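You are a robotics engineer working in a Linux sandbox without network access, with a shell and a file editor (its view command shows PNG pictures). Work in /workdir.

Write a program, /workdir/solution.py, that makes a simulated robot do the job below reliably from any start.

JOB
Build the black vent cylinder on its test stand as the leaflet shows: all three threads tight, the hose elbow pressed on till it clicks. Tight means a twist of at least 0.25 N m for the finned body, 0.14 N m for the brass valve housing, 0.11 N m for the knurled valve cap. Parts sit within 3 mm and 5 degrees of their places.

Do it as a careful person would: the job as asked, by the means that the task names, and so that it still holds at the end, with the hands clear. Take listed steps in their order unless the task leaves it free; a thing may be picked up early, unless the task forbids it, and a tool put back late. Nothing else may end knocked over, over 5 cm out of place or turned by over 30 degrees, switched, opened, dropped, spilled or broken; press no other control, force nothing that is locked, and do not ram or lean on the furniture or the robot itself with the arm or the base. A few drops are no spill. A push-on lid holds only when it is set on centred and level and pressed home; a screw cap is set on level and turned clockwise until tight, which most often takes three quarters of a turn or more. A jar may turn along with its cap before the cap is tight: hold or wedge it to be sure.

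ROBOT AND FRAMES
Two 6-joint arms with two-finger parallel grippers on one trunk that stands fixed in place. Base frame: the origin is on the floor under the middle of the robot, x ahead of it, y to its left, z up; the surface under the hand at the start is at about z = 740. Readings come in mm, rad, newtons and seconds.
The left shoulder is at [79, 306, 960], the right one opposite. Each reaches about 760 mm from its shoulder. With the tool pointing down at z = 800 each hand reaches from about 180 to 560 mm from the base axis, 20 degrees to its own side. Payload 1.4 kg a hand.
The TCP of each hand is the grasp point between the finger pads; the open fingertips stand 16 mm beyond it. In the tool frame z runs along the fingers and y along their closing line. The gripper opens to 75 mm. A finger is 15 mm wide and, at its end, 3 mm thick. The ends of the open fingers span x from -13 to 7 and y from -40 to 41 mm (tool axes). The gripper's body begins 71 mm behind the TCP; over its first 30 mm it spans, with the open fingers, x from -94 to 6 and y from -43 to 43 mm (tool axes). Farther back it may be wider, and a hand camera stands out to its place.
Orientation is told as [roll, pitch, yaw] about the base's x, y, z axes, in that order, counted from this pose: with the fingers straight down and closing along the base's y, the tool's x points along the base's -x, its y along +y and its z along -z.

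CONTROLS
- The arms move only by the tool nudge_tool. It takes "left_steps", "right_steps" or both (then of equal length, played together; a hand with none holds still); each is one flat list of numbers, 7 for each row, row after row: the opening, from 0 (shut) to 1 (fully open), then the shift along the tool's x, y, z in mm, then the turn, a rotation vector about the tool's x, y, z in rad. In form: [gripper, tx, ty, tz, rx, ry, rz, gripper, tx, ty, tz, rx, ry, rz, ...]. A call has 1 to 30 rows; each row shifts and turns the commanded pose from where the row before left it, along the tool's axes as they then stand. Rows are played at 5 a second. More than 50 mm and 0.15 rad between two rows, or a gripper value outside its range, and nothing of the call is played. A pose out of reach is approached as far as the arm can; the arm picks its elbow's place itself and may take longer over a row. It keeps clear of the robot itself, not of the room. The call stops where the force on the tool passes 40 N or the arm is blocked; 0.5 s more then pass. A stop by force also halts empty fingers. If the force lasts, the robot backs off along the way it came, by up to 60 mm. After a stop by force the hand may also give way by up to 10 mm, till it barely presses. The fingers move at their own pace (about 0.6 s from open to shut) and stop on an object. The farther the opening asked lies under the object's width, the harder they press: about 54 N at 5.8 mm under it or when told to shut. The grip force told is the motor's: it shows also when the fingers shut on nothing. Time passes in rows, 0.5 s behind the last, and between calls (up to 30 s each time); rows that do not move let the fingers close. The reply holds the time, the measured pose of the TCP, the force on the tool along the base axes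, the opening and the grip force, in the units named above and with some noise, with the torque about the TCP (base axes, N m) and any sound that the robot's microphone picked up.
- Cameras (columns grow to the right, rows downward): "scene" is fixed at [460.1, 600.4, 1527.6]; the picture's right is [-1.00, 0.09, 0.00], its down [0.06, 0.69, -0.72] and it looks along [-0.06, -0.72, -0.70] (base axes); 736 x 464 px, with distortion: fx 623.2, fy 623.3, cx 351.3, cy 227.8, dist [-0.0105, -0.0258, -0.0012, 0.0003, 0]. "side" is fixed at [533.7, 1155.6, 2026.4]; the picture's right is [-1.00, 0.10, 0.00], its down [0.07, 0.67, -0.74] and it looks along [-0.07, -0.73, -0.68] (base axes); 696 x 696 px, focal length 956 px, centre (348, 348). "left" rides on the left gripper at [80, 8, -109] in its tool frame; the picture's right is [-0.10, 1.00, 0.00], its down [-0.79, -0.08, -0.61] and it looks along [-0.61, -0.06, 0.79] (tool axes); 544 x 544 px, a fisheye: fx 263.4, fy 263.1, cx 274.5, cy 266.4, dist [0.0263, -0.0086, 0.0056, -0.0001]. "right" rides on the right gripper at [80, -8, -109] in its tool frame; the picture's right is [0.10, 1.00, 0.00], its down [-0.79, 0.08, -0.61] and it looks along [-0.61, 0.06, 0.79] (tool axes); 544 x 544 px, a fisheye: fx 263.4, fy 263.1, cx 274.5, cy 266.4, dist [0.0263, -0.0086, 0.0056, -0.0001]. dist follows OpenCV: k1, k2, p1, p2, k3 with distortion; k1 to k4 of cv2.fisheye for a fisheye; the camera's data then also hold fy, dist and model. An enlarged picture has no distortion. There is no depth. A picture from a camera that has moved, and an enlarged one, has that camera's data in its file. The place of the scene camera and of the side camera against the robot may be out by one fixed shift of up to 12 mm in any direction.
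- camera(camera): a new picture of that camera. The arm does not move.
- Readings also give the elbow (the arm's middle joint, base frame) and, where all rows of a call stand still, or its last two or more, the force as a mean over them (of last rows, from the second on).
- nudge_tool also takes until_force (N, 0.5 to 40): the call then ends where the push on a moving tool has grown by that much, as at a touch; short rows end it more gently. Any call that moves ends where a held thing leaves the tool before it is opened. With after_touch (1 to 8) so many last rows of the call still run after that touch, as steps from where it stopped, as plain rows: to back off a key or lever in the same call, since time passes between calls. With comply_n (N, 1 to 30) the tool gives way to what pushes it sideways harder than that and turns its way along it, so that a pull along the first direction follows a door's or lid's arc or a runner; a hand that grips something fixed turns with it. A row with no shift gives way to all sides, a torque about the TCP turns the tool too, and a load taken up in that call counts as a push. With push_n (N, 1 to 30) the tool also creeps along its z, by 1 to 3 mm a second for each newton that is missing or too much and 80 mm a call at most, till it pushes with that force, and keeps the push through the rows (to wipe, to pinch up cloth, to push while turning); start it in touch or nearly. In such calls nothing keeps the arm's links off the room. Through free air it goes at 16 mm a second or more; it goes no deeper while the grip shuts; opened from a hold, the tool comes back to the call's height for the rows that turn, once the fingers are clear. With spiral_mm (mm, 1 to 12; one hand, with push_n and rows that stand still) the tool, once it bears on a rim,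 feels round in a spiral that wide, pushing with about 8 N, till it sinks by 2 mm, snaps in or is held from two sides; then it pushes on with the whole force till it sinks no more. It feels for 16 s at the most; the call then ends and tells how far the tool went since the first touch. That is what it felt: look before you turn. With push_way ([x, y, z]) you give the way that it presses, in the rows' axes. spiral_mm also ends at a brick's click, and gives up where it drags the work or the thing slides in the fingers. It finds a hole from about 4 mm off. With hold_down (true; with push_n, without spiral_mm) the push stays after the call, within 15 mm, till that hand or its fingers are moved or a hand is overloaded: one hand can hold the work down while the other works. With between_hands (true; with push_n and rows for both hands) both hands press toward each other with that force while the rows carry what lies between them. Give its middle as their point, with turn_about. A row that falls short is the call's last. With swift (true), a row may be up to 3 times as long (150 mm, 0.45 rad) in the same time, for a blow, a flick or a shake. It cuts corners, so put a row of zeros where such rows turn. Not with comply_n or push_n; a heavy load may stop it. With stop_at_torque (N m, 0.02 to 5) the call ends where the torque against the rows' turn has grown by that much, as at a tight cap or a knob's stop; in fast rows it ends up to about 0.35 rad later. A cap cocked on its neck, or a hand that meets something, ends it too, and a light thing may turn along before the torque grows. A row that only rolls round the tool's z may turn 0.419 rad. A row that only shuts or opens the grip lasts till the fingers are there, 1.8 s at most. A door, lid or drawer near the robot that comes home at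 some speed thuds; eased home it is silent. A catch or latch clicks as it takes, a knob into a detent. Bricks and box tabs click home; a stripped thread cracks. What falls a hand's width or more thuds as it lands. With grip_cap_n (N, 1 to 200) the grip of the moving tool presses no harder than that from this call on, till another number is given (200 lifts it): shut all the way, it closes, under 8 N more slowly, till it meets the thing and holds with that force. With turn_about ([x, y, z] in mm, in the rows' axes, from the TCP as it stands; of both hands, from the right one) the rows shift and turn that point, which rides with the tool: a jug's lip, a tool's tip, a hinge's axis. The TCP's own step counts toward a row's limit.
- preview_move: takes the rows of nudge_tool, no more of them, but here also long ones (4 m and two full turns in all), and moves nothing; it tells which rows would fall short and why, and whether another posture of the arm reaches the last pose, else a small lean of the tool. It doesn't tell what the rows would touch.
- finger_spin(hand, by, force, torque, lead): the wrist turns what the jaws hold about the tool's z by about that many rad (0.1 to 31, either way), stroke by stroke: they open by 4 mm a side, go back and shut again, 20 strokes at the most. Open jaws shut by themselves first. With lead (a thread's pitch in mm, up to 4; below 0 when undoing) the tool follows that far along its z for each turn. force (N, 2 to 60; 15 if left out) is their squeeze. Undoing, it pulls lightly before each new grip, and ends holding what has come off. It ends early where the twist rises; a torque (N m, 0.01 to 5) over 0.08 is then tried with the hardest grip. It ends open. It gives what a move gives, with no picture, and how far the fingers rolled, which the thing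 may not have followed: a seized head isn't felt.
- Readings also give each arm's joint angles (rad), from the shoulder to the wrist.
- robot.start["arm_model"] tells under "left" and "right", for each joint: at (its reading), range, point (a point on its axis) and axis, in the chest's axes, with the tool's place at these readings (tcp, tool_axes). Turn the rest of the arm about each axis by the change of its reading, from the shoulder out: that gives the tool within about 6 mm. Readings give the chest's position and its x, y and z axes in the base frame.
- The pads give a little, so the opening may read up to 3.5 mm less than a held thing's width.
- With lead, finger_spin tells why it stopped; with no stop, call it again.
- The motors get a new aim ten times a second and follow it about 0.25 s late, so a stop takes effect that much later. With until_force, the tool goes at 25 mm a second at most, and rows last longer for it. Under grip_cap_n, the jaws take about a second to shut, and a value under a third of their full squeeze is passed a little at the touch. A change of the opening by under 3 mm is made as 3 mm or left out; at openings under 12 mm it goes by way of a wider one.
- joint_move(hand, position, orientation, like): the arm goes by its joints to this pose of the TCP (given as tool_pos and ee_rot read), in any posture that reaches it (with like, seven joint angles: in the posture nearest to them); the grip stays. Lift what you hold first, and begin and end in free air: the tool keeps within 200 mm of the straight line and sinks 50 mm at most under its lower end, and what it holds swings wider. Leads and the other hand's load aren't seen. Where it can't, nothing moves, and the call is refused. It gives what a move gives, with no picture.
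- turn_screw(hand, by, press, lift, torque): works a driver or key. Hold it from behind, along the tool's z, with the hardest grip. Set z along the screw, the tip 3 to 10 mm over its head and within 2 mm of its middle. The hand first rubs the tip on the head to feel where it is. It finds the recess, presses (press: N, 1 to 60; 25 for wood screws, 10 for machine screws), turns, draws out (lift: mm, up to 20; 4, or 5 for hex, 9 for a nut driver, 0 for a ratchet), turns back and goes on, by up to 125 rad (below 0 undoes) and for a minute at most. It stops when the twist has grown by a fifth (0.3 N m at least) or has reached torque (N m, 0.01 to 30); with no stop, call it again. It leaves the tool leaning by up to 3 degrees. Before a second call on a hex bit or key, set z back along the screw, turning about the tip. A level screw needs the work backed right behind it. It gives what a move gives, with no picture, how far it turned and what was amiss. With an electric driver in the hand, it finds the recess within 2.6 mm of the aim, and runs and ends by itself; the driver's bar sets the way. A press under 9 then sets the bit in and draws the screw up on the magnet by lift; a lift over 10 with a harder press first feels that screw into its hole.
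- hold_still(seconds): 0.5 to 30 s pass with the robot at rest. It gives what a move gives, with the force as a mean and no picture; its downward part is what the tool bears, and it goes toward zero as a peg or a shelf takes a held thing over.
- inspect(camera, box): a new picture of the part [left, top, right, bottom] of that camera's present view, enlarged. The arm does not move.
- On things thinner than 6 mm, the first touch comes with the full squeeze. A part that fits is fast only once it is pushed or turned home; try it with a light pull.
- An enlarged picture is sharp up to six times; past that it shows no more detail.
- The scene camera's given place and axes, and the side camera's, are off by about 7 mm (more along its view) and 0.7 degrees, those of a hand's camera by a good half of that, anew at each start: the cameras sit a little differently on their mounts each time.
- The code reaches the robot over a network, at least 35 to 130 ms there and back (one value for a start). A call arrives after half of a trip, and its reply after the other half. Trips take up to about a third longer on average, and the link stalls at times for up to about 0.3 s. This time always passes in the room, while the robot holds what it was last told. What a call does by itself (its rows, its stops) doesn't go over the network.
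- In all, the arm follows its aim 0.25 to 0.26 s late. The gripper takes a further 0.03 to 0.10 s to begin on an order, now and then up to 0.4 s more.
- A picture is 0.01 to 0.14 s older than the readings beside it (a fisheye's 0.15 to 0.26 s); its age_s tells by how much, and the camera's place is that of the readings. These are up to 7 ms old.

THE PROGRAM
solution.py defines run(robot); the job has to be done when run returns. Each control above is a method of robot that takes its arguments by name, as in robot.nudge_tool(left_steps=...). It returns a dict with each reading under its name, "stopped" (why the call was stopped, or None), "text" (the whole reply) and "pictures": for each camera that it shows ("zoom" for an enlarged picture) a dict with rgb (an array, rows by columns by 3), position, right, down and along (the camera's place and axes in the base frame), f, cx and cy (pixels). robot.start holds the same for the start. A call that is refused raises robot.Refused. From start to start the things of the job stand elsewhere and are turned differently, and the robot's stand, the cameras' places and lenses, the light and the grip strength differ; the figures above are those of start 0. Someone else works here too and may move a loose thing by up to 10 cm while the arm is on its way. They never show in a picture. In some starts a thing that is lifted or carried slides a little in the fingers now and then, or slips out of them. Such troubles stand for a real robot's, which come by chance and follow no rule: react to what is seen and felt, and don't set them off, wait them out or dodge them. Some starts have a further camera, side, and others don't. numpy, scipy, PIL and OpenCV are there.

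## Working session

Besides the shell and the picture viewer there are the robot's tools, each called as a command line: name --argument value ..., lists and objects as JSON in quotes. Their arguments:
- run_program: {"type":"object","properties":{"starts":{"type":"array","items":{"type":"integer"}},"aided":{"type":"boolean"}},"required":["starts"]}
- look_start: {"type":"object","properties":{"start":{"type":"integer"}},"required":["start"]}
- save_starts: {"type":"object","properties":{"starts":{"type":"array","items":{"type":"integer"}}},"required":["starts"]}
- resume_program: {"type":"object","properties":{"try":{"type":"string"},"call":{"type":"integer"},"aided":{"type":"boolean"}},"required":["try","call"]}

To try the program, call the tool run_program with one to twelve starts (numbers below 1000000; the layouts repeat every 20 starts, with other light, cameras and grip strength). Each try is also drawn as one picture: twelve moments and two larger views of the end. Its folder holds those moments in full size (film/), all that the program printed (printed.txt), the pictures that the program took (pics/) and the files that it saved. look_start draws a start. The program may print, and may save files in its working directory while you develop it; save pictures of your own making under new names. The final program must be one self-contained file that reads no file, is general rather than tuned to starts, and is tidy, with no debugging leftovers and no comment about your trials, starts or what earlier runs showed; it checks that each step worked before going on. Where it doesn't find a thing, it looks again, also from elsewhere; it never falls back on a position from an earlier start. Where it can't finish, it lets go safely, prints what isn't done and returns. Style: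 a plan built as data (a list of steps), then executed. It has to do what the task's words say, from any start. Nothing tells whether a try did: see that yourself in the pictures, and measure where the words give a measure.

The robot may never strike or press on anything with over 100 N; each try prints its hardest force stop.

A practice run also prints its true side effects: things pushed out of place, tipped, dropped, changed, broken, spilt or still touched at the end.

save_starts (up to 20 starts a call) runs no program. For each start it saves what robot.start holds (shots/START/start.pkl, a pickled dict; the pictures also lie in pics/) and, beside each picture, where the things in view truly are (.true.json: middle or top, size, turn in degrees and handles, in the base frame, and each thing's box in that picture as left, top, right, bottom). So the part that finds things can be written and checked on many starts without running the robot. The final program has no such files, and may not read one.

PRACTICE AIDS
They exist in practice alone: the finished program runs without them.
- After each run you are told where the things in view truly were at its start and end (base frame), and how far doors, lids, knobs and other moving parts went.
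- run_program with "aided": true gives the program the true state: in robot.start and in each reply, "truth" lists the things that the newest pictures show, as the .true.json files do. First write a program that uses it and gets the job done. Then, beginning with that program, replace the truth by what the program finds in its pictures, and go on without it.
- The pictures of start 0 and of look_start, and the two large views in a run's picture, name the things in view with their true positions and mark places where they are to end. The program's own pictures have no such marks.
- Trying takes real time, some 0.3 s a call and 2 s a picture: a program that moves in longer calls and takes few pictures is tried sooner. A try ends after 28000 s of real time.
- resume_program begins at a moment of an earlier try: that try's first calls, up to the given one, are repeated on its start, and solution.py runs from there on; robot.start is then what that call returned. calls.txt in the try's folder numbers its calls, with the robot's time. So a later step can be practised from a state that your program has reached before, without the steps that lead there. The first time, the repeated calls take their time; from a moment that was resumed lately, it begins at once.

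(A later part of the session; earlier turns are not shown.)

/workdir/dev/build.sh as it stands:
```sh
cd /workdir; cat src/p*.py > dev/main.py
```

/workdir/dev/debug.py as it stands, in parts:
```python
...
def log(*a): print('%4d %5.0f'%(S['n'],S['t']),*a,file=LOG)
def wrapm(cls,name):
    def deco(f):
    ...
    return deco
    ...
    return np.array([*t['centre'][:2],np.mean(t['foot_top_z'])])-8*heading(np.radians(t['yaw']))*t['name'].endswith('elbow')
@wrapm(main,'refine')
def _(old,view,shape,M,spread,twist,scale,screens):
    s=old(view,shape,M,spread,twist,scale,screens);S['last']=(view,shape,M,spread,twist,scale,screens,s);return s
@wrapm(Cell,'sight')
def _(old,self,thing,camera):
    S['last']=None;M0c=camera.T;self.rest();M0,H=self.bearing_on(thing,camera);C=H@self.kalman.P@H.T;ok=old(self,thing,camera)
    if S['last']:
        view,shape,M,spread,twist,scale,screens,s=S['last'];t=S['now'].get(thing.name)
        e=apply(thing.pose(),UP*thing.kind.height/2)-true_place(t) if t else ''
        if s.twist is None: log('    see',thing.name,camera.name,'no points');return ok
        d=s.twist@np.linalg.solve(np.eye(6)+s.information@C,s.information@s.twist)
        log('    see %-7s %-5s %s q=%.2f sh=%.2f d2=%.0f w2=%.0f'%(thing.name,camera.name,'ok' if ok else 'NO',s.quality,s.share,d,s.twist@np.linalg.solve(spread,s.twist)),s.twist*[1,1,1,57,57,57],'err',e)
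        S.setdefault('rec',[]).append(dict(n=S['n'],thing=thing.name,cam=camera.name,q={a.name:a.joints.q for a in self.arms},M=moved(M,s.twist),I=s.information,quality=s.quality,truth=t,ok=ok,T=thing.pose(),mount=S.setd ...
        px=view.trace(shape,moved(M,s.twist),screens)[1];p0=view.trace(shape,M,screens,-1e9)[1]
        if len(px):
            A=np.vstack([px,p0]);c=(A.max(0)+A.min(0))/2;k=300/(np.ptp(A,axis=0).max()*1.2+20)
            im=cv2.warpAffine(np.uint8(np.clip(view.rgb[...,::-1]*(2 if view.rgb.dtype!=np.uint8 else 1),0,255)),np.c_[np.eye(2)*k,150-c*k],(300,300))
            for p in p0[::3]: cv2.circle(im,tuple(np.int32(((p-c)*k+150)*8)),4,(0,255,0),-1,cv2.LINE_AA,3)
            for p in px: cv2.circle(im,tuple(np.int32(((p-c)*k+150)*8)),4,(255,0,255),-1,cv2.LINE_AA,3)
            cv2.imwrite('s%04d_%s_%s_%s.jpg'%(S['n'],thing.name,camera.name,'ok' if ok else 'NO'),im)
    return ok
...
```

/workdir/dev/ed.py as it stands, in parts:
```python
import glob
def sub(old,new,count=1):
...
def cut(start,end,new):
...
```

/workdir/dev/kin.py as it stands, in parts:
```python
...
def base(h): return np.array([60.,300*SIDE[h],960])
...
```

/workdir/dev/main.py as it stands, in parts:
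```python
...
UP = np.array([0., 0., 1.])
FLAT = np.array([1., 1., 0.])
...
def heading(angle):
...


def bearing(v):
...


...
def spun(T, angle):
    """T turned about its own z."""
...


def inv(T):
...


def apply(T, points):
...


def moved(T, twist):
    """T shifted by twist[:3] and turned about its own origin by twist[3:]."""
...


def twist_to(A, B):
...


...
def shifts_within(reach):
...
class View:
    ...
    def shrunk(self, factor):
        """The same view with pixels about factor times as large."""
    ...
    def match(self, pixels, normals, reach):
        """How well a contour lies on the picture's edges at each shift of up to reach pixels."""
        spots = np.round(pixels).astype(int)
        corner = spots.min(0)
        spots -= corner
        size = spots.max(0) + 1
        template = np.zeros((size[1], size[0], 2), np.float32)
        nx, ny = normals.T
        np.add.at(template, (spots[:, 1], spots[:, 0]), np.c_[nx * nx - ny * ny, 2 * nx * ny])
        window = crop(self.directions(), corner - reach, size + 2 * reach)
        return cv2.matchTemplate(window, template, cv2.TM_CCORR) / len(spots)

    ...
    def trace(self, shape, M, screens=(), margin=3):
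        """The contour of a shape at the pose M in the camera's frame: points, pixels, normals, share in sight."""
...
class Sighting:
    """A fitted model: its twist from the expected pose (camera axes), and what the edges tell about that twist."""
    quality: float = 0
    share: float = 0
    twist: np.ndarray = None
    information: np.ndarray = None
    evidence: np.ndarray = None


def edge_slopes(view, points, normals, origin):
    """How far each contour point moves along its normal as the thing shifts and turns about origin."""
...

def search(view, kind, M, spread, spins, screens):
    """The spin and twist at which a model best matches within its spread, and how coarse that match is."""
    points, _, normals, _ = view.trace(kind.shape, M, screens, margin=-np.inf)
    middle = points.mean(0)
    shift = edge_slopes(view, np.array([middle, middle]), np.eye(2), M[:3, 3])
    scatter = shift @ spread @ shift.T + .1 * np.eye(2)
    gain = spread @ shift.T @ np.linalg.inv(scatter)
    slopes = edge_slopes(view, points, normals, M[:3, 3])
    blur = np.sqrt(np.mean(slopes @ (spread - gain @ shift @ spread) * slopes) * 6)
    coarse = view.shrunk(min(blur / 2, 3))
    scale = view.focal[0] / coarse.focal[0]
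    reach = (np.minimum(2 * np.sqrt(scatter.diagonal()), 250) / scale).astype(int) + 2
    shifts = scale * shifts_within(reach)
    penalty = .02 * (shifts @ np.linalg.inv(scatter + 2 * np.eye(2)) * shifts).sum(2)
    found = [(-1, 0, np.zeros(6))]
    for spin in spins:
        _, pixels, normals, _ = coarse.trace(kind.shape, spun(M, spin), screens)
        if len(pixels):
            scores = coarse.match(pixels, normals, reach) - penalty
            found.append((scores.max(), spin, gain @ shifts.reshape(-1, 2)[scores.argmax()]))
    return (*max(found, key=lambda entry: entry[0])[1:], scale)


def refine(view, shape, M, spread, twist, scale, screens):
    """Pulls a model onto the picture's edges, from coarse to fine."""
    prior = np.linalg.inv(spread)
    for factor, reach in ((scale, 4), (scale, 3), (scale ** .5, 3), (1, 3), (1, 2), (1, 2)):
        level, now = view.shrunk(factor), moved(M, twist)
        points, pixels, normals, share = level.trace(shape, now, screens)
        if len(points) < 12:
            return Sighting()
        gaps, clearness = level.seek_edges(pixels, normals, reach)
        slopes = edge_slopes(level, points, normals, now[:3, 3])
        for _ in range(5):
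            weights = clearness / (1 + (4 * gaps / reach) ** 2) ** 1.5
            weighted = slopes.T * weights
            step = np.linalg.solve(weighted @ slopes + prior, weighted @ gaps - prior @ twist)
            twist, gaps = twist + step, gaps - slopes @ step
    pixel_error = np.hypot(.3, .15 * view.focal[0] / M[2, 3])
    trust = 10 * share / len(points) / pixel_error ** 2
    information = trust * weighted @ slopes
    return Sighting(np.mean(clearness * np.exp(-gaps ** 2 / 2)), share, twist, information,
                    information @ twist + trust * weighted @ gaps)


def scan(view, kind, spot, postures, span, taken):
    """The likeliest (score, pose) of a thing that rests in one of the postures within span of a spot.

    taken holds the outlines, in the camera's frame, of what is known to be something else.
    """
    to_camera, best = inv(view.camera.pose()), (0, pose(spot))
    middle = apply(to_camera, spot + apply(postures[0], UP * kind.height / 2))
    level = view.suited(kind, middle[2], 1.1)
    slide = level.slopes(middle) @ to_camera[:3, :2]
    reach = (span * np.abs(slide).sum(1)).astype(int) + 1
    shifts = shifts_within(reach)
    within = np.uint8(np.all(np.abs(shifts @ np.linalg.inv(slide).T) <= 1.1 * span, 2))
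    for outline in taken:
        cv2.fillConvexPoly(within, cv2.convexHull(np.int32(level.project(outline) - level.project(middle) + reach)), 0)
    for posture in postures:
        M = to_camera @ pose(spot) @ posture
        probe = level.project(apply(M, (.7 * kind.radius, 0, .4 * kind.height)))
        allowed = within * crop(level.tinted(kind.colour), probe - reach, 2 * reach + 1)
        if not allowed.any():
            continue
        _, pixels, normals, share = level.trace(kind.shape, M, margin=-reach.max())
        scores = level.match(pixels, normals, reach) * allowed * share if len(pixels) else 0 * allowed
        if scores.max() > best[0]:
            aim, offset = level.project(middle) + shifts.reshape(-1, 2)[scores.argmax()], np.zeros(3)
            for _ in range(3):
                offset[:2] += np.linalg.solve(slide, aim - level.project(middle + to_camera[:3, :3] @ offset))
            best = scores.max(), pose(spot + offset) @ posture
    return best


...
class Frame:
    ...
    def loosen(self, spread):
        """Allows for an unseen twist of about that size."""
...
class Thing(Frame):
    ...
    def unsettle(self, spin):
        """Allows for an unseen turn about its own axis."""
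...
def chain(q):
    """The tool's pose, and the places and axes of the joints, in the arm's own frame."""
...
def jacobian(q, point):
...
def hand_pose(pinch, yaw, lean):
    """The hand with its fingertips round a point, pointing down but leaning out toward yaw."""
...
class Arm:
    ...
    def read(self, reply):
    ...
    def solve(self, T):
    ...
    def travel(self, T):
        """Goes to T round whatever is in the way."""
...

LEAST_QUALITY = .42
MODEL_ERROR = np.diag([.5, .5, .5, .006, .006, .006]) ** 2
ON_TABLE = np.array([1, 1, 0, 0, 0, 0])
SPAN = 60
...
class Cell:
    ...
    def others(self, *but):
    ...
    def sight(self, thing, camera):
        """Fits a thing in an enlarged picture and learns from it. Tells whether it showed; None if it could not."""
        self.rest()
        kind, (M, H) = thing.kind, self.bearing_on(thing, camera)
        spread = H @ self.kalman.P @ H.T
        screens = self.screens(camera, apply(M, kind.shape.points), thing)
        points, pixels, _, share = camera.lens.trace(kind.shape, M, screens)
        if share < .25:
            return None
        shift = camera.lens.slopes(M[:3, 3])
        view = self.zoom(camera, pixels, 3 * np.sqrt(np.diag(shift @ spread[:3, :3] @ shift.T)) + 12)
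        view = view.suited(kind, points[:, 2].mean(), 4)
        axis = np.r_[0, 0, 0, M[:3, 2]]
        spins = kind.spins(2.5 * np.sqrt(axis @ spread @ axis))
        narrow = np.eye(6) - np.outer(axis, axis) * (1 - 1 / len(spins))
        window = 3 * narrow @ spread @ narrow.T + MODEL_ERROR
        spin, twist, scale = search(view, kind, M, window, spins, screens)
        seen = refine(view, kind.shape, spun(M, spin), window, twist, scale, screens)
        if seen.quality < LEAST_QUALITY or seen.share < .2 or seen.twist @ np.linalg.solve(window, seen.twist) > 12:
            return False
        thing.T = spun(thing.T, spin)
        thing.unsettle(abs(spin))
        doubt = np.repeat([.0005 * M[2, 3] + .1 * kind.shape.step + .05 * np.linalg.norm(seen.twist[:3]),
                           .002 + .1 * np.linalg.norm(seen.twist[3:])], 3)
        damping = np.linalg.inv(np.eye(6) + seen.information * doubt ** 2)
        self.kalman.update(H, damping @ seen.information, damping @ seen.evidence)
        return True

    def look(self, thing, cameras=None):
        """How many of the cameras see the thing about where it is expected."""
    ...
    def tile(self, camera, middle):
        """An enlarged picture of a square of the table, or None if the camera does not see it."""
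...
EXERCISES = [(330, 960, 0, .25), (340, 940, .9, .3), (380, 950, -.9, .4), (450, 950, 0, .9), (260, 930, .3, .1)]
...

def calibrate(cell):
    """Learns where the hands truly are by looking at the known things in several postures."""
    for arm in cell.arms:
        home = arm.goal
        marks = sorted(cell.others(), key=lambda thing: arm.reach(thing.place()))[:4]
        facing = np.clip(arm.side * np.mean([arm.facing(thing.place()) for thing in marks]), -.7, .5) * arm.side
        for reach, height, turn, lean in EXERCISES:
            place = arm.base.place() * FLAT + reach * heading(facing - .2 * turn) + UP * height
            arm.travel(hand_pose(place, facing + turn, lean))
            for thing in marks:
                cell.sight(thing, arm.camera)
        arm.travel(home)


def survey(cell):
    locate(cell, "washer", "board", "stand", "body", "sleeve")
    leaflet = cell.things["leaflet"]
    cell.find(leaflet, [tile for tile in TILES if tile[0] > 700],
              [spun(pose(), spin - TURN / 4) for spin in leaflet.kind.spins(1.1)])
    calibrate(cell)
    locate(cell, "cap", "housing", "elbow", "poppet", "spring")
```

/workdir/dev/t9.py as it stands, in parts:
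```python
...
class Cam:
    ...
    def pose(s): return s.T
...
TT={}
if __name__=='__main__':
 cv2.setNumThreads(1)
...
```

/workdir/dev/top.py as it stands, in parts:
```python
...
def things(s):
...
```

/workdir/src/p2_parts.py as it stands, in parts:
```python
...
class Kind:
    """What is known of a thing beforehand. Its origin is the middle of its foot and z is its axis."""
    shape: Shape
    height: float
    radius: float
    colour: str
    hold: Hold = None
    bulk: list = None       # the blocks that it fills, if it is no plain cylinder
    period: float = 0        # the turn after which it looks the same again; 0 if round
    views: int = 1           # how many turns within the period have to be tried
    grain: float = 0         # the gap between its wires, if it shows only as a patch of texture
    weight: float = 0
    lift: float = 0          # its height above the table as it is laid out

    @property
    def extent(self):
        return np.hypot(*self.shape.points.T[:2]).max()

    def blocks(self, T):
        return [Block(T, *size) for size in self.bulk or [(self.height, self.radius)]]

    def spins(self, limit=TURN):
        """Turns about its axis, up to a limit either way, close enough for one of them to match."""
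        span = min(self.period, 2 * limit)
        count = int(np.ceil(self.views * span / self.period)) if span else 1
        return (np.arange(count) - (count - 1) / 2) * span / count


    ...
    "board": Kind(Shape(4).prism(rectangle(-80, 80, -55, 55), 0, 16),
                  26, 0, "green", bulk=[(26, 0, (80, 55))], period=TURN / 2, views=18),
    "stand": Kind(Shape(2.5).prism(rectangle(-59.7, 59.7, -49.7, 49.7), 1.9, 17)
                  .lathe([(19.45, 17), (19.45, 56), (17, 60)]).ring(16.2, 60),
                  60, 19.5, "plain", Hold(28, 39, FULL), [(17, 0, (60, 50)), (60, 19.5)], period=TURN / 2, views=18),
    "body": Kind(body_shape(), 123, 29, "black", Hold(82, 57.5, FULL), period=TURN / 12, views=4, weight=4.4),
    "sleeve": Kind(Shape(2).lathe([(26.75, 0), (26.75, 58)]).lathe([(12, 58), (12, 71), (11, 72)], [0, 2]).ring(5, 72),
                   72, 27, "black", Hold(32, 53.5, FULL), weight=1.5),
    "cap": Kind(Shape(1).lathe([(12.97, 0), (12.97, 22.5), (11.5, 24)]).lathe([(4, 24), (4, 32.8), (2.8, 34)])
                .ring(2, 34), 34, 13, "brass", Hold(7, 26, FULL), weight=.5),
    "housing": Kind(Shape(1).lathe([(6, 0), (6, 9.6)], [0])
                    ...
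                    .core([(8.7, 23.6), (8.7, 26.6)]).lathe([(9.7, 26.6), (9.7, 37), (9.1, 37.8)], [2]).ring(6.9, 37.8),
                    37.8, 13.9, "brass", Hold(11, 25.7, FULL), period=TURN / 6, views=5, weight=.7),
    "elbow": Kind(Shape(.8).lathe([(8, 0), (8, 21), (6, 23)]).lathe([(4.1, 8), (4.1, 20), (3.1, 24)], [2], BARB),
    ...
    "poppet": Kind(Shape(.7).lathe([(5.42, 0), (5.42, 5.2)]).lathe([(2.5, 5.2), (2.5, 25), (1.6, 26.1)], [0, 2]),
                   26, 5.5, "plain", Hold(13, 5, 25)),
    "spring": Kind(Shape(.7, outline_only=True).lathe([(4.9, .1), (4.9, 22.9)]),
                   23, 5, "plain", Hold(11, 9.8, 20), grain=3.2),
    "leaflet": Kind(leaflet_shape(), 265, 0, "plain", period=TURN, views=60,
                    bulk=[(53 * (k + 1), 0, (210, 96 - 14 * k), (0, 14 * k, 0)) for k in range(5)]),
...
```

```bash
cd /workdir; export OMP_NUM_THREADS=1 OPENBLAS_NUM_THREADS=1; cat > dev/batch.py <<'E'
from t9 import *
from scipy.optimize import least_squares
import glob
np.set_printoptions(precision=1,suppress=True,linewidth=200)
def grav(q):
    T,P,A=chain(q)
    C=[(P[1]+P[2])/2,(P[2]*.4+P[3]*.6),P[4]+ A[4]*-30,apply(T,[-44,0,-130]),apply(T,[-44,0,-85])];m=[1.4,1,.45,.4,.6]
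    return np.array([sum(A[j]@np.cross(C[i]-P[j],[0,0,-m[i]*9.81e-3]) for i in range(max(j-1,0),5)) for j in range(6)])
def root(I,M):
    d=np.repeat([.0005*M[2,3]+.2,.002],3);I=np.linalg.inv(np.eye(6)+I*d**2)@I;w,v=np.linalg.eigh((I+I.T)/2);return (v*np.sqrt(w.clip(0))).T
def poses(d):
    R=[r for r in pickle.load(open(d+'/rec.pkl','rb')) if r['quality']>.55 and r['thing'] in('washer','board','stand','sleeve','body') and r['truth']]
    key=lambda r:(r['cam'],*(r['q'][r['cam']].round(2) if r['cam'] in r['q'] else ()))
    K=list(dict.fromkeys(map(key,R)));N=list(dict.fromkeys(r['thing'] for r in R))
    T0={r['thing']:pose([*r['truth']['centre'][:2],r['T'][2,3]],r['T'][:3,:3]) for r in R};C0={key(r):r['T']@inv(r['M']) for r in R}
    for r in R: r['k']=K.index(key(r));r['i']=N.index(r['thing']);r['W']=root(r['I'],r['M'])
    def err(x):
        c=x[:6*len(K)].reshape(-1,6);t=x[6*len(K):].reshape(-1,3);o=[(t*[2,2,1]).ravel(),(c*[.01,.01,.01,3,3,3]).ravel()]
        Cs=[inv(moved(C0[k],a)) for k,a in zip(K,c)];Ts=[moved(T0[n],np.r_[a[:2],0,0,0,a[2]]) for n,a in zip(N,t)]
        for r in R:
            M=Cs[r['k']]@Ts[r['i']]
            if r['thing'] not in('board','stand'): M=spun(M,bearing(M[:3,:3].T@r['M'][:3,0]))
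            o.append(r['W']@twist_to(r['M'],M))
        return np.concatenate(o)
    s=least_squares(err,np.zeros(6*len(K)+3*len(N)),loss='soft_l1',x_scale='jac',max_nfev=8);P=np.linalg.inv(s.jac.T@s.jac)
    out=[]
    for i,k in enumerate(K):
        r=[r for r in R if r['k']==i]
        if k[0] in r[0]['q']: out.append((k[0],r[0]['q'][k[0]],moved(C0[k],s.x[6*i:6*i+6]),P[6*i:6*i+6,6*i:6*i+6],r[0]['mount'],len(r),r[0]['n']))
    return out,s.cost,len(R)
if __name__=='__main__':
    O={}
    for d in sorted(glob.glob(sys.argv[1])):
        O[d]=poses(d);print(d,O[d][1:],flush=True)
    pickle.dump(O,open('tmp/poses.pkl','wb'))
E
cat > dev/batch2.py <<'E'
from batch import *
O=pickle.load(open('tmp/poses.pkl','rb'))
for d,(L0,_,_) in O.items():
  for h in('left','right'):
    L=[l for l in L0 if l[0]==h];B=pose((60,300 if h=='left' else -300,960))
    W=[np.linalg.cholesky(np.linalg.inv(l[3]+np.diag([.5,.5,.5,.002,.002,.003])**2)).T for l in L];G=[grav(l[1]) for l in L]
    def err(x): return np.array([twist_to(moved(B,x[6:12])@chain(l[1]+x[:6]+x[18:24]*g+x[24:30]*np.tanh(g/.02))[0]@moved(l[4],x[12:18]),l[2]) for l,g in zip(L,G)])
    for g,b in ((1e-6,1e-6),(.01,.02)):
        sg=np.r_[[.03]*6,7,7,7,.01,.01,.01,4,4,4,.006,.006,.006,[g]*6,[b]*6]
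        s=least_squares(lambda x:np.r_[np.ravel([w@e for w,e in zip(W,err(x*sg))]),x],np.zeros(30),max_nfev=10);x=s.x*sg
        if g<1e-3: print(d[-2:],h[0],len(L),'cost %.0f'%s.cost,'off',np.degrees(x[:6]),'cam',x[12:15],np.degrees(x[15:18]),end=' ');e=err(x)
        else: print('| %.0f'%s.cost,np.degrees(x[19:24]),np.degrees(x[25:]))
    if d[-2:]+h in sys.argv:
        for l,r in zip(L,e): print('    ',l[5:],l[1].round(2),np.degrees(np.linalg.solve(jacobian(l[1],apply(inv(B),l[2][:3,3])),r)),grav(l[1]).round(2))
E
timeout 550 python3 -u dev/batch.py 'runs/026_*'; python3 dev/batch2.py 33right 31right | tr -s ' '
```

```text
runs/026_start20 (np.float64(62.705095102535836), 53)
runs/026_start31 (np.float64(196.1940339570486), 35)
runs/026_start32 (np.float64(35.2327140046023), 45)
runs/026_start33 (np.float64(468.91433294694247), 42)
runs/026_start34 (np.float64(55.676726035878026), 41)
runs/026_start35 (np.float64(52.51015942504863), 50)
runs/026_start38 (np.float64(31.26347547372155), 49)
runs/026_start39 (np.float64(41.48622229328047), 47)
20 l 6 cost 10 off [-0.2 0.2 0.3 -0.7 -0.3 2.5] cam [-6.5 1.8 2.6] [0. 0. 0.1] | 7 [ 0.1 0.1 0.1 -0.1 0. ] [-0.1 -0.1 -0.2 0.1 0. ]
20 r 6 cost 7 off [ 0.1 -0. 0.4 0.7 -0.8 -2.2] cam [1. 0.3 1. ] [ 0.1 -0.1 -0.1] | 6 [ 0. 0.2 0. 0.2 -0. ] [-0.1 -0.1 0.2 -0. 0. ]
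31 l 6 cost 10 off [-0.6 -0.1 0.1 1.1 -1.6 -2. ] cam [ 4.3 -0.8 -4.9] [-0.1 -0.1 -0.1] | 8 [0.1 0. 0.4 0.1 0. ] [-0.3 -0. 0.3 -0.2 0. ]
31 r 5 cost 14 off [-0.3 0.2 1. -0.1 -1.6 -1. ] cam [-4. 4.8 3.2] [ 0.1 -0.1 -0.1] | 13 [-0.1 0.1 -0.1 -0. -0. ] [ 0.3 0.3 -0.2 -0.3 0. ]
 (1, 11) [-0.1 -0.3 1.9 1.1 0. 0. ] [-0.1 -0.1 2.8 -1.4 -0.4 2. ] [ 0. 3. 5.8 1. -0. 0. ]
 (1, 56) [0.7 0.1 1.7 1.1 0. 0. ] [-0.4 0.4 0.6 -1.9 0.1 -0.1] [ 0. 6.5 5.7 0.6 -0. 0. ]
 (3, 60) [ 0.5 0.2 1.7 1.1 -0.2 -1.1] [ 0.4 -1.9 1.5 -0.2 0.5 0.6] [0. 7. 5.5 0.4 0.1 0. ]
 (2, 70) [ 0.7 0.1 2. 0.1 0. -0. ] [ 0.9 -1.3 1.1 -0.2 1.4 0.3] [ 0. 7.2 6.2 1.4 -0. 0. ]
 (1, 76) [ 0.7 0.1 1.9 1.1 -0. -0.3] [-2.2 1.9 -1.4 -1. -1.2 -2.4] [ 0. 5.8 5.4 0.3 0. -0. ]
32 l 6 cost 9 off [ 0.2 -0.1 -0. -1.1 0.1 0.6] cam [-0.9 0. -2. ] [ 0.5 -0.2 0. ] | 6 [0.1 0. 0.3 0.1 0. ] [-0.4 0.1 -0.4 -0.1 0. ]
32 r 6 cost 5 off [ 0.2 -0.3 0. -1.9 -0. 1.4] cam [ 1.9 -1.1 -2. ] [0.1 0.3 0.1] | 4 [ 0. 0. 0.1 0.1 -0. ] [-0.1 0.1 -0.6 0.1 0. ]
33 l 6 cost 17 off [ 0.7 0.2 0.5 1.1 -0.5 5.1] cam [ 0.4 4.4 -2.1] [-0.2 -0.2 0.1] | 16 [ 0. -0. 0.3 -0.3 0. ] [-0. 0.1 0.4 0.1 0. ]
33 r 6 cost 22 off [ 1.9 0.1 -1.1 -2.5 0.4 3.5] cam [ 0.4 -0.1 -5.1] [ 0.4 -0.2 0.1] | 19 [ 0.1 0.1 -0.1 -0.1 0. ] [-0.3 -0.3 -0.9 0.4 0. ]
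 (1, 11) [-0.1 -0.4 1.9 1.1 0. -0. ] [ 1. 7.5 -8.7 5.1 1. 1.1] [ 0. 2.9 5.8 1. -0. 0. ]
 (1, 62) [ 0.7 0.1 1.8 1. 0. -0. ] [ 0.3 -0.9 1.4 -0.9 0. 1. ] [ 0. 6.5 5.6 0.5 -0. -0. ]
 (2, 66) [ 0.5 0.2 1.8 1.1 -0.3 -1.1] [ 0.3 -0.9 1.1 -0.3 0.1 0.8] [ 0. 6.7 5.3 0.3 0.2 -0. ]
 (1, 71) [0.9 0.3 1.6 1.1 0.4 1.1] [-2.4 5.8 -8.4 5.1 -1.7 -1.8] [ 0. 7.6 5.4 0.4 -0.2 0. ]
 (3, 77) [ 0.7 0.1 2.1 0.1 0. -0. ] [ 0.3 -0.5 0.9 -0.7 0.4 0.1] [ 0. 6.5 6.1 1.4 -0. 0. ]
 (1, 83) [ 0.6 -0. 2. 1.1 -0. -0.4] [-0.8 3.2 -5.2 3.8 -0.8 -0.2] [ 0. 5.1 5.2 0.3 0. -0. ]
34 l 6 cost 13 off [ 0.3 -0.2 0.1 -2.3 1.7 -2. ] cam [-3.2 5.9 6.6] [ 0.5 0.1 -0.2] | 13 [ 0.1 -0. 0. -0. -0. ] [-0.3 0.1 -0.7 -0. 0. ]
34 r 5 cost 11 off [ 0.1 1. 0.6 3.2 0.6 -2.9] cam [-0.4 0. -1.4] [ 0.2 0.3 -0.1] | 8 [-0. 0.1 0.3 0. 0. ] [ 0.4 -0.2 1. 0.1 0. ]
35 l 6 cost 11 off [-0.4 0. -0.3 -4.1 -1.2 -0.8] cam [-1.3 -1.8 -1.7] [ 0.1 -0.3 -0. ] | 9 [ 0.1 0. 0.1 -0.1 -0. ] [-0.2 -0. -1.3 -0. 0. ]
35 r 6 cost 8 off [-0.4 0.4 -0.3 0.3 -1.9 -0. ] cam [ 3.5 -0.1 -0.5] [-0.1 -0.1 -0. ] | 7 [ 0.1 0.1 -0. -0. -0. ] [-0. -0.2 0.1 -0. 0. ]
38 l 6 cost 8 off [ 0.7 0.6 0. 2.6 2.3 -0.1] cam [-0.6 0.1 -0.7] [ 0. -0.4 -0. ] | 5 [ 0. 0.1 0.2 -0. 0. ] [ 0. -0.2 0.8 -0.2 0. ]
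38 r 6 cost 12 off [-0.2 0.5 -0.5 3.8 -0.3 -0.5] cam [ 2.8 1.2 -4. ] [-0.5 0.1 -0. ] | 10 [-0. 0.1 0.2 0.1 0. ] [ 0.2 -0.5 1.2 0.1 0. ]
39 l 6 cost 9 off [ 0. 0.1 1.1 -0.4 -0.3 -1.2] cam [ 4.6 -1.6 -6.8] [ 0.2 0.4 -0. ] | 5 [ 0. 0.1 0.3 0. -0. ] [ 0. 0.1 -0.1 0.4 0. ]
39 r 6 cost 24 off [-0.1 -0.7 0. -3.4 -1.1 -2.7] cam [ 12.5 -0.1 -10. ] [ 0.1 0.3 -0.1] | 17 [0.1 0.2 0.5 0.2 0. ] [-0.5 -0.2 -1.1 0.3 0. ]
```

```bash
cd /workdir; head -26 runs/026_start33/log.txt | sed 's/ err.*//' | tr -s ' ' | grep -v FIND; python3 dev/mont.py tmp/a.png 6 1 runs/026_start33/s00{09,1[0-9],2[0-3]}*.jpg runs/026_start31/s00{09,1[0-1]}*.jpg
```

```text
 5 6 see washer scene ok q=0.84 sh=1.00 d2=2 w2=1 [ 2.4 2.3 -23. 0.2 0.1 -0.1]
 6 6 see washer side ok q=0.86 sh=1.00 d2=1 w2=0 [ -8.3 -18.1 9.2 0.2 -0.1 -0.1]
 7 6 see washer left ok q=0.90 sh=1.00 d2=4 w2=2 [ 2.8 9.8 11. -1.6 1.3 -3.9]
 8 6 see board scene ok q=0.87 sh=1.00 d2=2 w2=1 [-2.3 -2.8 -7.6 -0.2 -0.4 -0.6]
 9 6 see board side ok q=0.87 sh=1.00 d2=0 w2=0 [ 0.5 -2. -1.5 -0. -0. -0.1]
 10 6 see board left ok q=0.50 sh=1.00 d2=3 w2=1 [ 1.6 12.4 8.5 0.5 1. -1.8]
 11 6 see board right ok q=0.60 sh=1.00 d2=22 w2=8 [ 15.1 -40.3 -24.8 -0.4 -0.3 -0.5]
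 12 6 see stand scene ok q=0.78 sh=0.82 d2=1 w2=1 [-1.8 -0.4 0.9 -0.1 -1.8 -2.2]
 13 6 see stand side ok q=0.78 sh=0.75 d2=1 w2=1 [-0.2 0.3 4.1 -0.1 -0.1 -0. ]
 14 6 see stand left ok q=0.68 sh=1.00 d2=23 w2=8 [-0.6 4.6 3.7 -0.5 0.4 -0.7]
 15 6 see stand right ok q=0.47 sh=1.00 d2=6 w2=5 [-2.3 -3.2 5. 1.3 -0.6 -0.3]
 16 6 see body scene ok q=0.67 sh=1.00 d2=2 w2=3 [-1.4 0.3 -5.3 0.1 -0.8 -0.7]
 17 6 see body side ok q=0.66 sh=1.00 d2=2 w2=3 [-0.8 0.1 -8.8 0.1 -0.2 -0. ]
 18 6 see body left ok q=0.59 sh=0.82 d2=5 w2=2 [ 2.8 -1.1 2.1 0.2 -0.5 0.3]
 19 6 see body right NO q=0.22 sh=1.00 d2=5 w2=2 [ 2.7 2.4 -1.4 -0.1 -0. 0.8]
 20 6 see sleeve scene ok q=0.90 sh=1.00 d2=0 w2=0 [-0.8 -0.4 0.7 -0.1 -0.1 0.1]
 21 6 see sleeve side ok q=0.90 sh=1.00 d2=0 w2=0 [-0.2 0.2 1.7 -0.1 -0. 0. ]
 22 6 see sleeve left ok q=0.92 sh=1.00 d2=0 w2=0 [0.1 0.2 0.7 0. 0. 0.1]
 23 6 see sleeve right NO q=0.40 sh=1.00 d2=3 w2=2 [ 1.1 -1.6 2.4 0.6 -0.3 -0.2]
 24 6 see leaflet scene ok q=0.71 sh=1.00 d2=5 w2=5 [-6.2 3.8 -2.6 -0.1 -1.2 -0.1]
 25 6 see leaflet side ok q=0.76 sh=1.00 d2=10 w2=7 [-0.9 -0.7 0.5 -0.3 -0.9 0.6]
```

View /workdir/tmp/a.png

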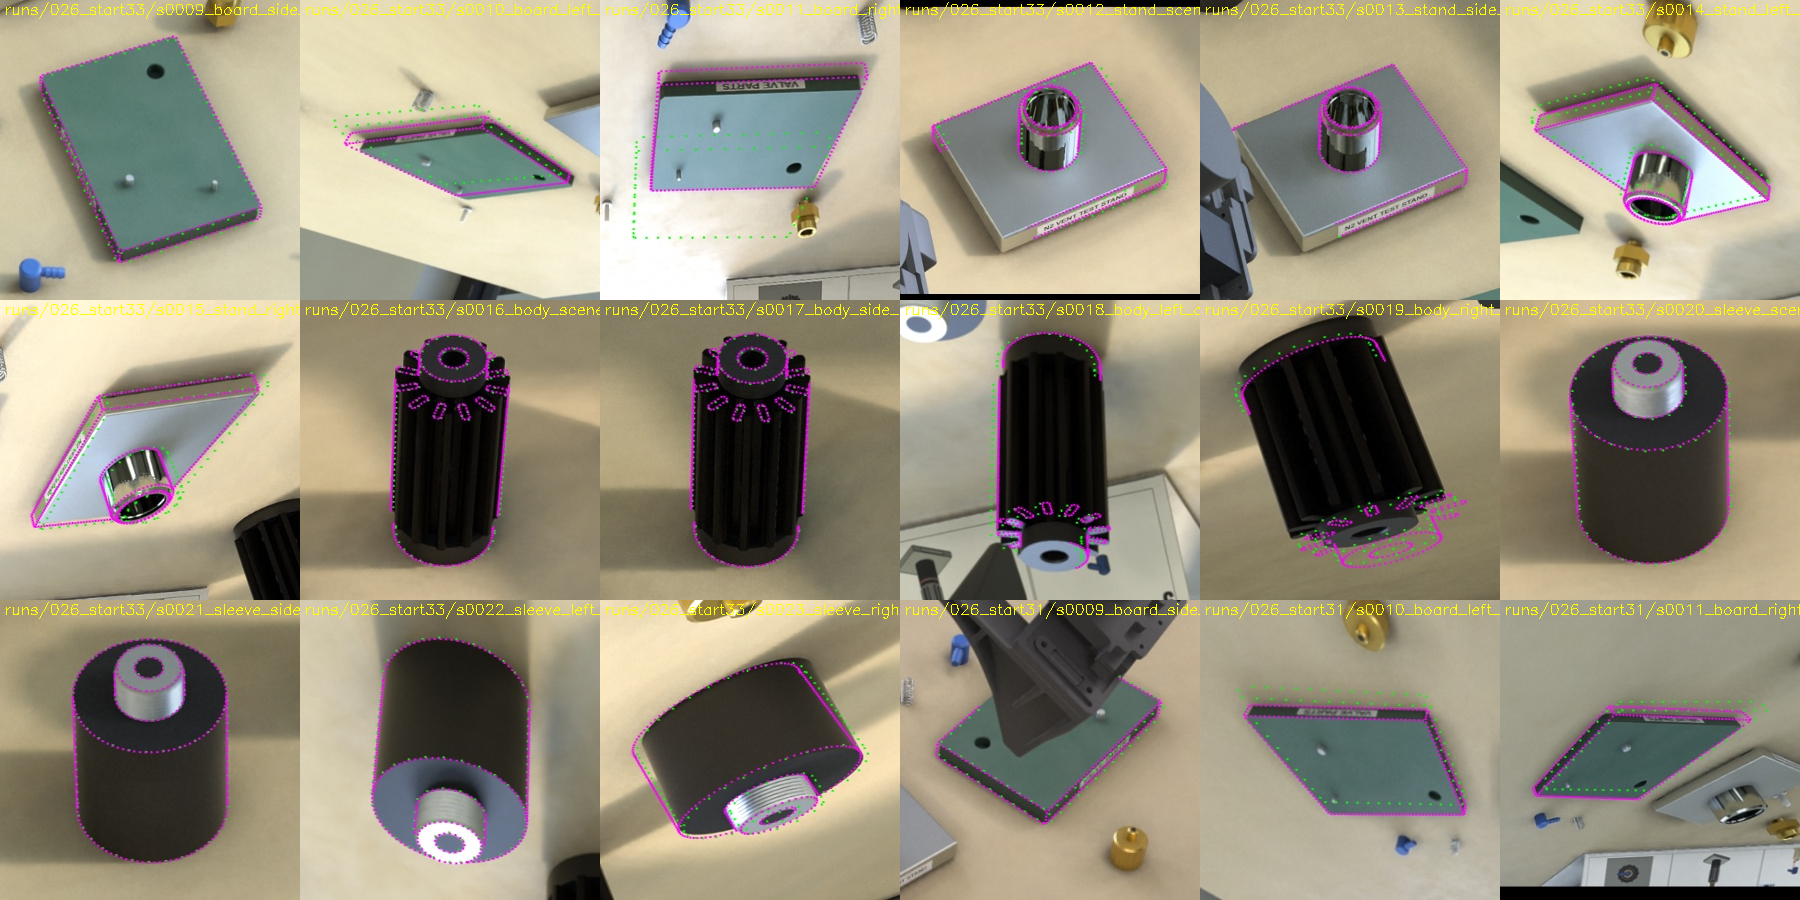

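```bash
cd /workdir/dev; python3 - <<'E'
from ed import *
cut("def search(","def refine(","")
sub("def scan(view",'''def fit(view, kind, M, spread, spins, screens):
    """The best sighting of a thing that lies within a spread of the pose M in the camera's frame."""
    points, _, normals, _ = view.trace(kind.shape, M, screens, margin=-np.inf)
    shift = edge_slopes(view, np.tile(points.mean(0), (2, 1)), np.eye(2), M[:3, 3])
    scatter = shift @ spread @ shift.T + .1 * np.eye(2)
    gain = spread @ shift.T @ np.linalg.inv(scatter)
    rest = np.linalg.cholesky(spread - gain @ shift @ spread)
    _, blurs, modes = np.linalg.svd(edge_slopes(view, points, normals, M[:3, 3]) @ rest, full_matrices=False)
    warps = .7 * modes[:2] @ rest.T
    coarse = view.shrunk(min(np.linalg.norm(blurs) / np.sqrt(len(points)) / 2, 3))
    scale = view.focal[0] / coarse.focal[0]
    reach = (np.minimum(2 * np.sqrt(scatter.diagonal()), 250) / scale).astype(int) + 2
    best = Sighting(twist=np.zeros(6))
    for warp in (0, 0, *warps, *-warps):
        offset = shift @ best.twist
        shifts = (offset + scale * shifts_within(reach)).reshape(-1, 2)
        penalty, matches = .02 * (shifts @ np.linalg.inv(scatter + 2 * np.eye(2)) * shifts).sum(1), []
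        for spin in spins:
            _, pixels, normals, _ = coarse.trace(kind.shape, moved(spun(M, spin), gain @ offset + warp), screens)
            scores = coarse.match(pixels, normals, reach).ravel() - penalty
            matches.append((scores.max(), scores.argmax(), spin))
        _, index, spin = max(matches)
        seen = refine(view, kind.shape, spun(M, spin), spread, gain @ shifts[index] + warp, scale, screens)
        if seen.quality > best.quality and seen.share > .2 and seen.twist @ np.linalg.solve(spread, seen.twist) < 12:
            best, best.spin = seen, spin
        if best.quality > kind.clear:
            break
    return best


def scan(view''')
sub("    evidence: np.ndarray = None\n","    evidence: np.ndarray = None\n    spin: float = 0\n")
sub('''        spots = np.round(pixels).astype(int)
''','''        if len(pixels) < 12:
            return np.zeros(2 * reach[::-1] + 1)
        spots = np.round(pixels).astype(int)
''')
sub(" * allowed * share if len(pixels) else 0 * allowed"," * allowed * share")
cut("        window = 3 * narrow","        doubt = ",'''        seen = fit(view, kind, M, 3 * narrow @ spread @ narrow.T + LEEWAY, spins, screens)
        if seen.quality < .7 * kind.clear:
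            return False
        thing.T = spun(thing.T, seen.spin)
        thing.unsettle(abs(seen.spin))
''')
cut("LEAST_QUALITY","ON_TABLE","LEEWAY = np.diag([1, 1, 1.5, .015, .015, .015]) ** 2\n")
sub("    colour: str\n","    colour: str\n    clear: float             # the share of its model's edges that a good picture shows\n")
for a,b in (('"red", ',.78),('"green", ',.8),('19.5, "plain", ',.67),('29, "black", ',.58),('27, "black", ',.83),('13, "brass", ',.73),('13.9, "brass", ',.72),('"blue", ',.68),('5.5, "plain", ',.7),('23, 5, "plain", ',.65),('0, "plain", ',.72)):
    sub(a,a+str(b)[1:]+', ')
cut("def calibrate(","def survey(",'''def exercise(arm):
    """Looks at the nearest things in several postures. Tells whether they showed where they were expected."""
    cell, home, results = arm.cell, arm.goal, []
    marks = sorted(cell.others(cell.things["leaflet"]), key=lambda thing: arm.reach(thing.place()))[:4]
    facing = np.clip(arm.side * np.mean([arm.facing(thing.place()) for thing in marks]), -.7, .5) * arm.side
    for reach, height, turn, lean in EXERCISES:
        place = arm.base.place() * FLAT + reach * heading(facing - .2 * turn) + UP * height
        arm.travel(hand_pose(place, facing + turn, lean))
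        results += [cell.sight(thing, arm.camera) for thing in marks]
    arm.travel(home)
    return results.count(True) > 4 + 4 * results.count(False)


def calibrate(cell):
    """Learns where the hands and the cameras truly are."""
    for _ in range(3):
        for frame in cell.kalman.frames:
            frame.loosen(frame.spread / 3)
        for thing in cell.others():
            thing.loosen(4 * ON_TABLE)
            thing.unsettle(.03)
            cell.look(thing)
        if all([exercise(arm) for arm in cell.arms]):
            return


''')
s=open('debug.py').read()
a=s.index("@wrapm(main,'refine')");b=s.index("@wrapm(Cell,'sight')")
s=s[:a]+'''@wrapm(main,'fit')
def _(old,view,kind,M,spread,spins,screens):
    s=old(view,kind,M,spread,spins,screens);S['last']=(view,kind.shape,spun(M,s.spin),spread,0,0,screens,s);return s
'''+s[b:]
s=s.replace("if s.twist is None: log('    see',thing.name,camera.name,'no points');return ok","if s.information is None: s.information=np.zeros((6,6))")
open('debug.py','w').write(s)
E
sh build.sh; cat > /workdir/dev/finds.sh <<'E'
cd /workdir; for d in runs/$1_*; do echo $d $(grep -v leaflet $d/log.txt | grep -c ' ok ') ok $(grep -v leaflet $d/log.txt | grep -c ' NO ') no d2 $(grep ' ok ' $d/log.txt | sed -E 's/.*d2=([0-9]+).*/\1/' | sort -n | tail -4); grep -E "FIND" $d/log.txt | sed -E 's/.*FIND (...)\w* (.)\w* .*err (.*) cpu.*/\1\2\3/; s/ +/ /g; s/\[ /[/; s/ -?0\.[0-9]? ?\]/]/' | tr '\n' ' '; echo; done
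E
```

```text
(no output)
```

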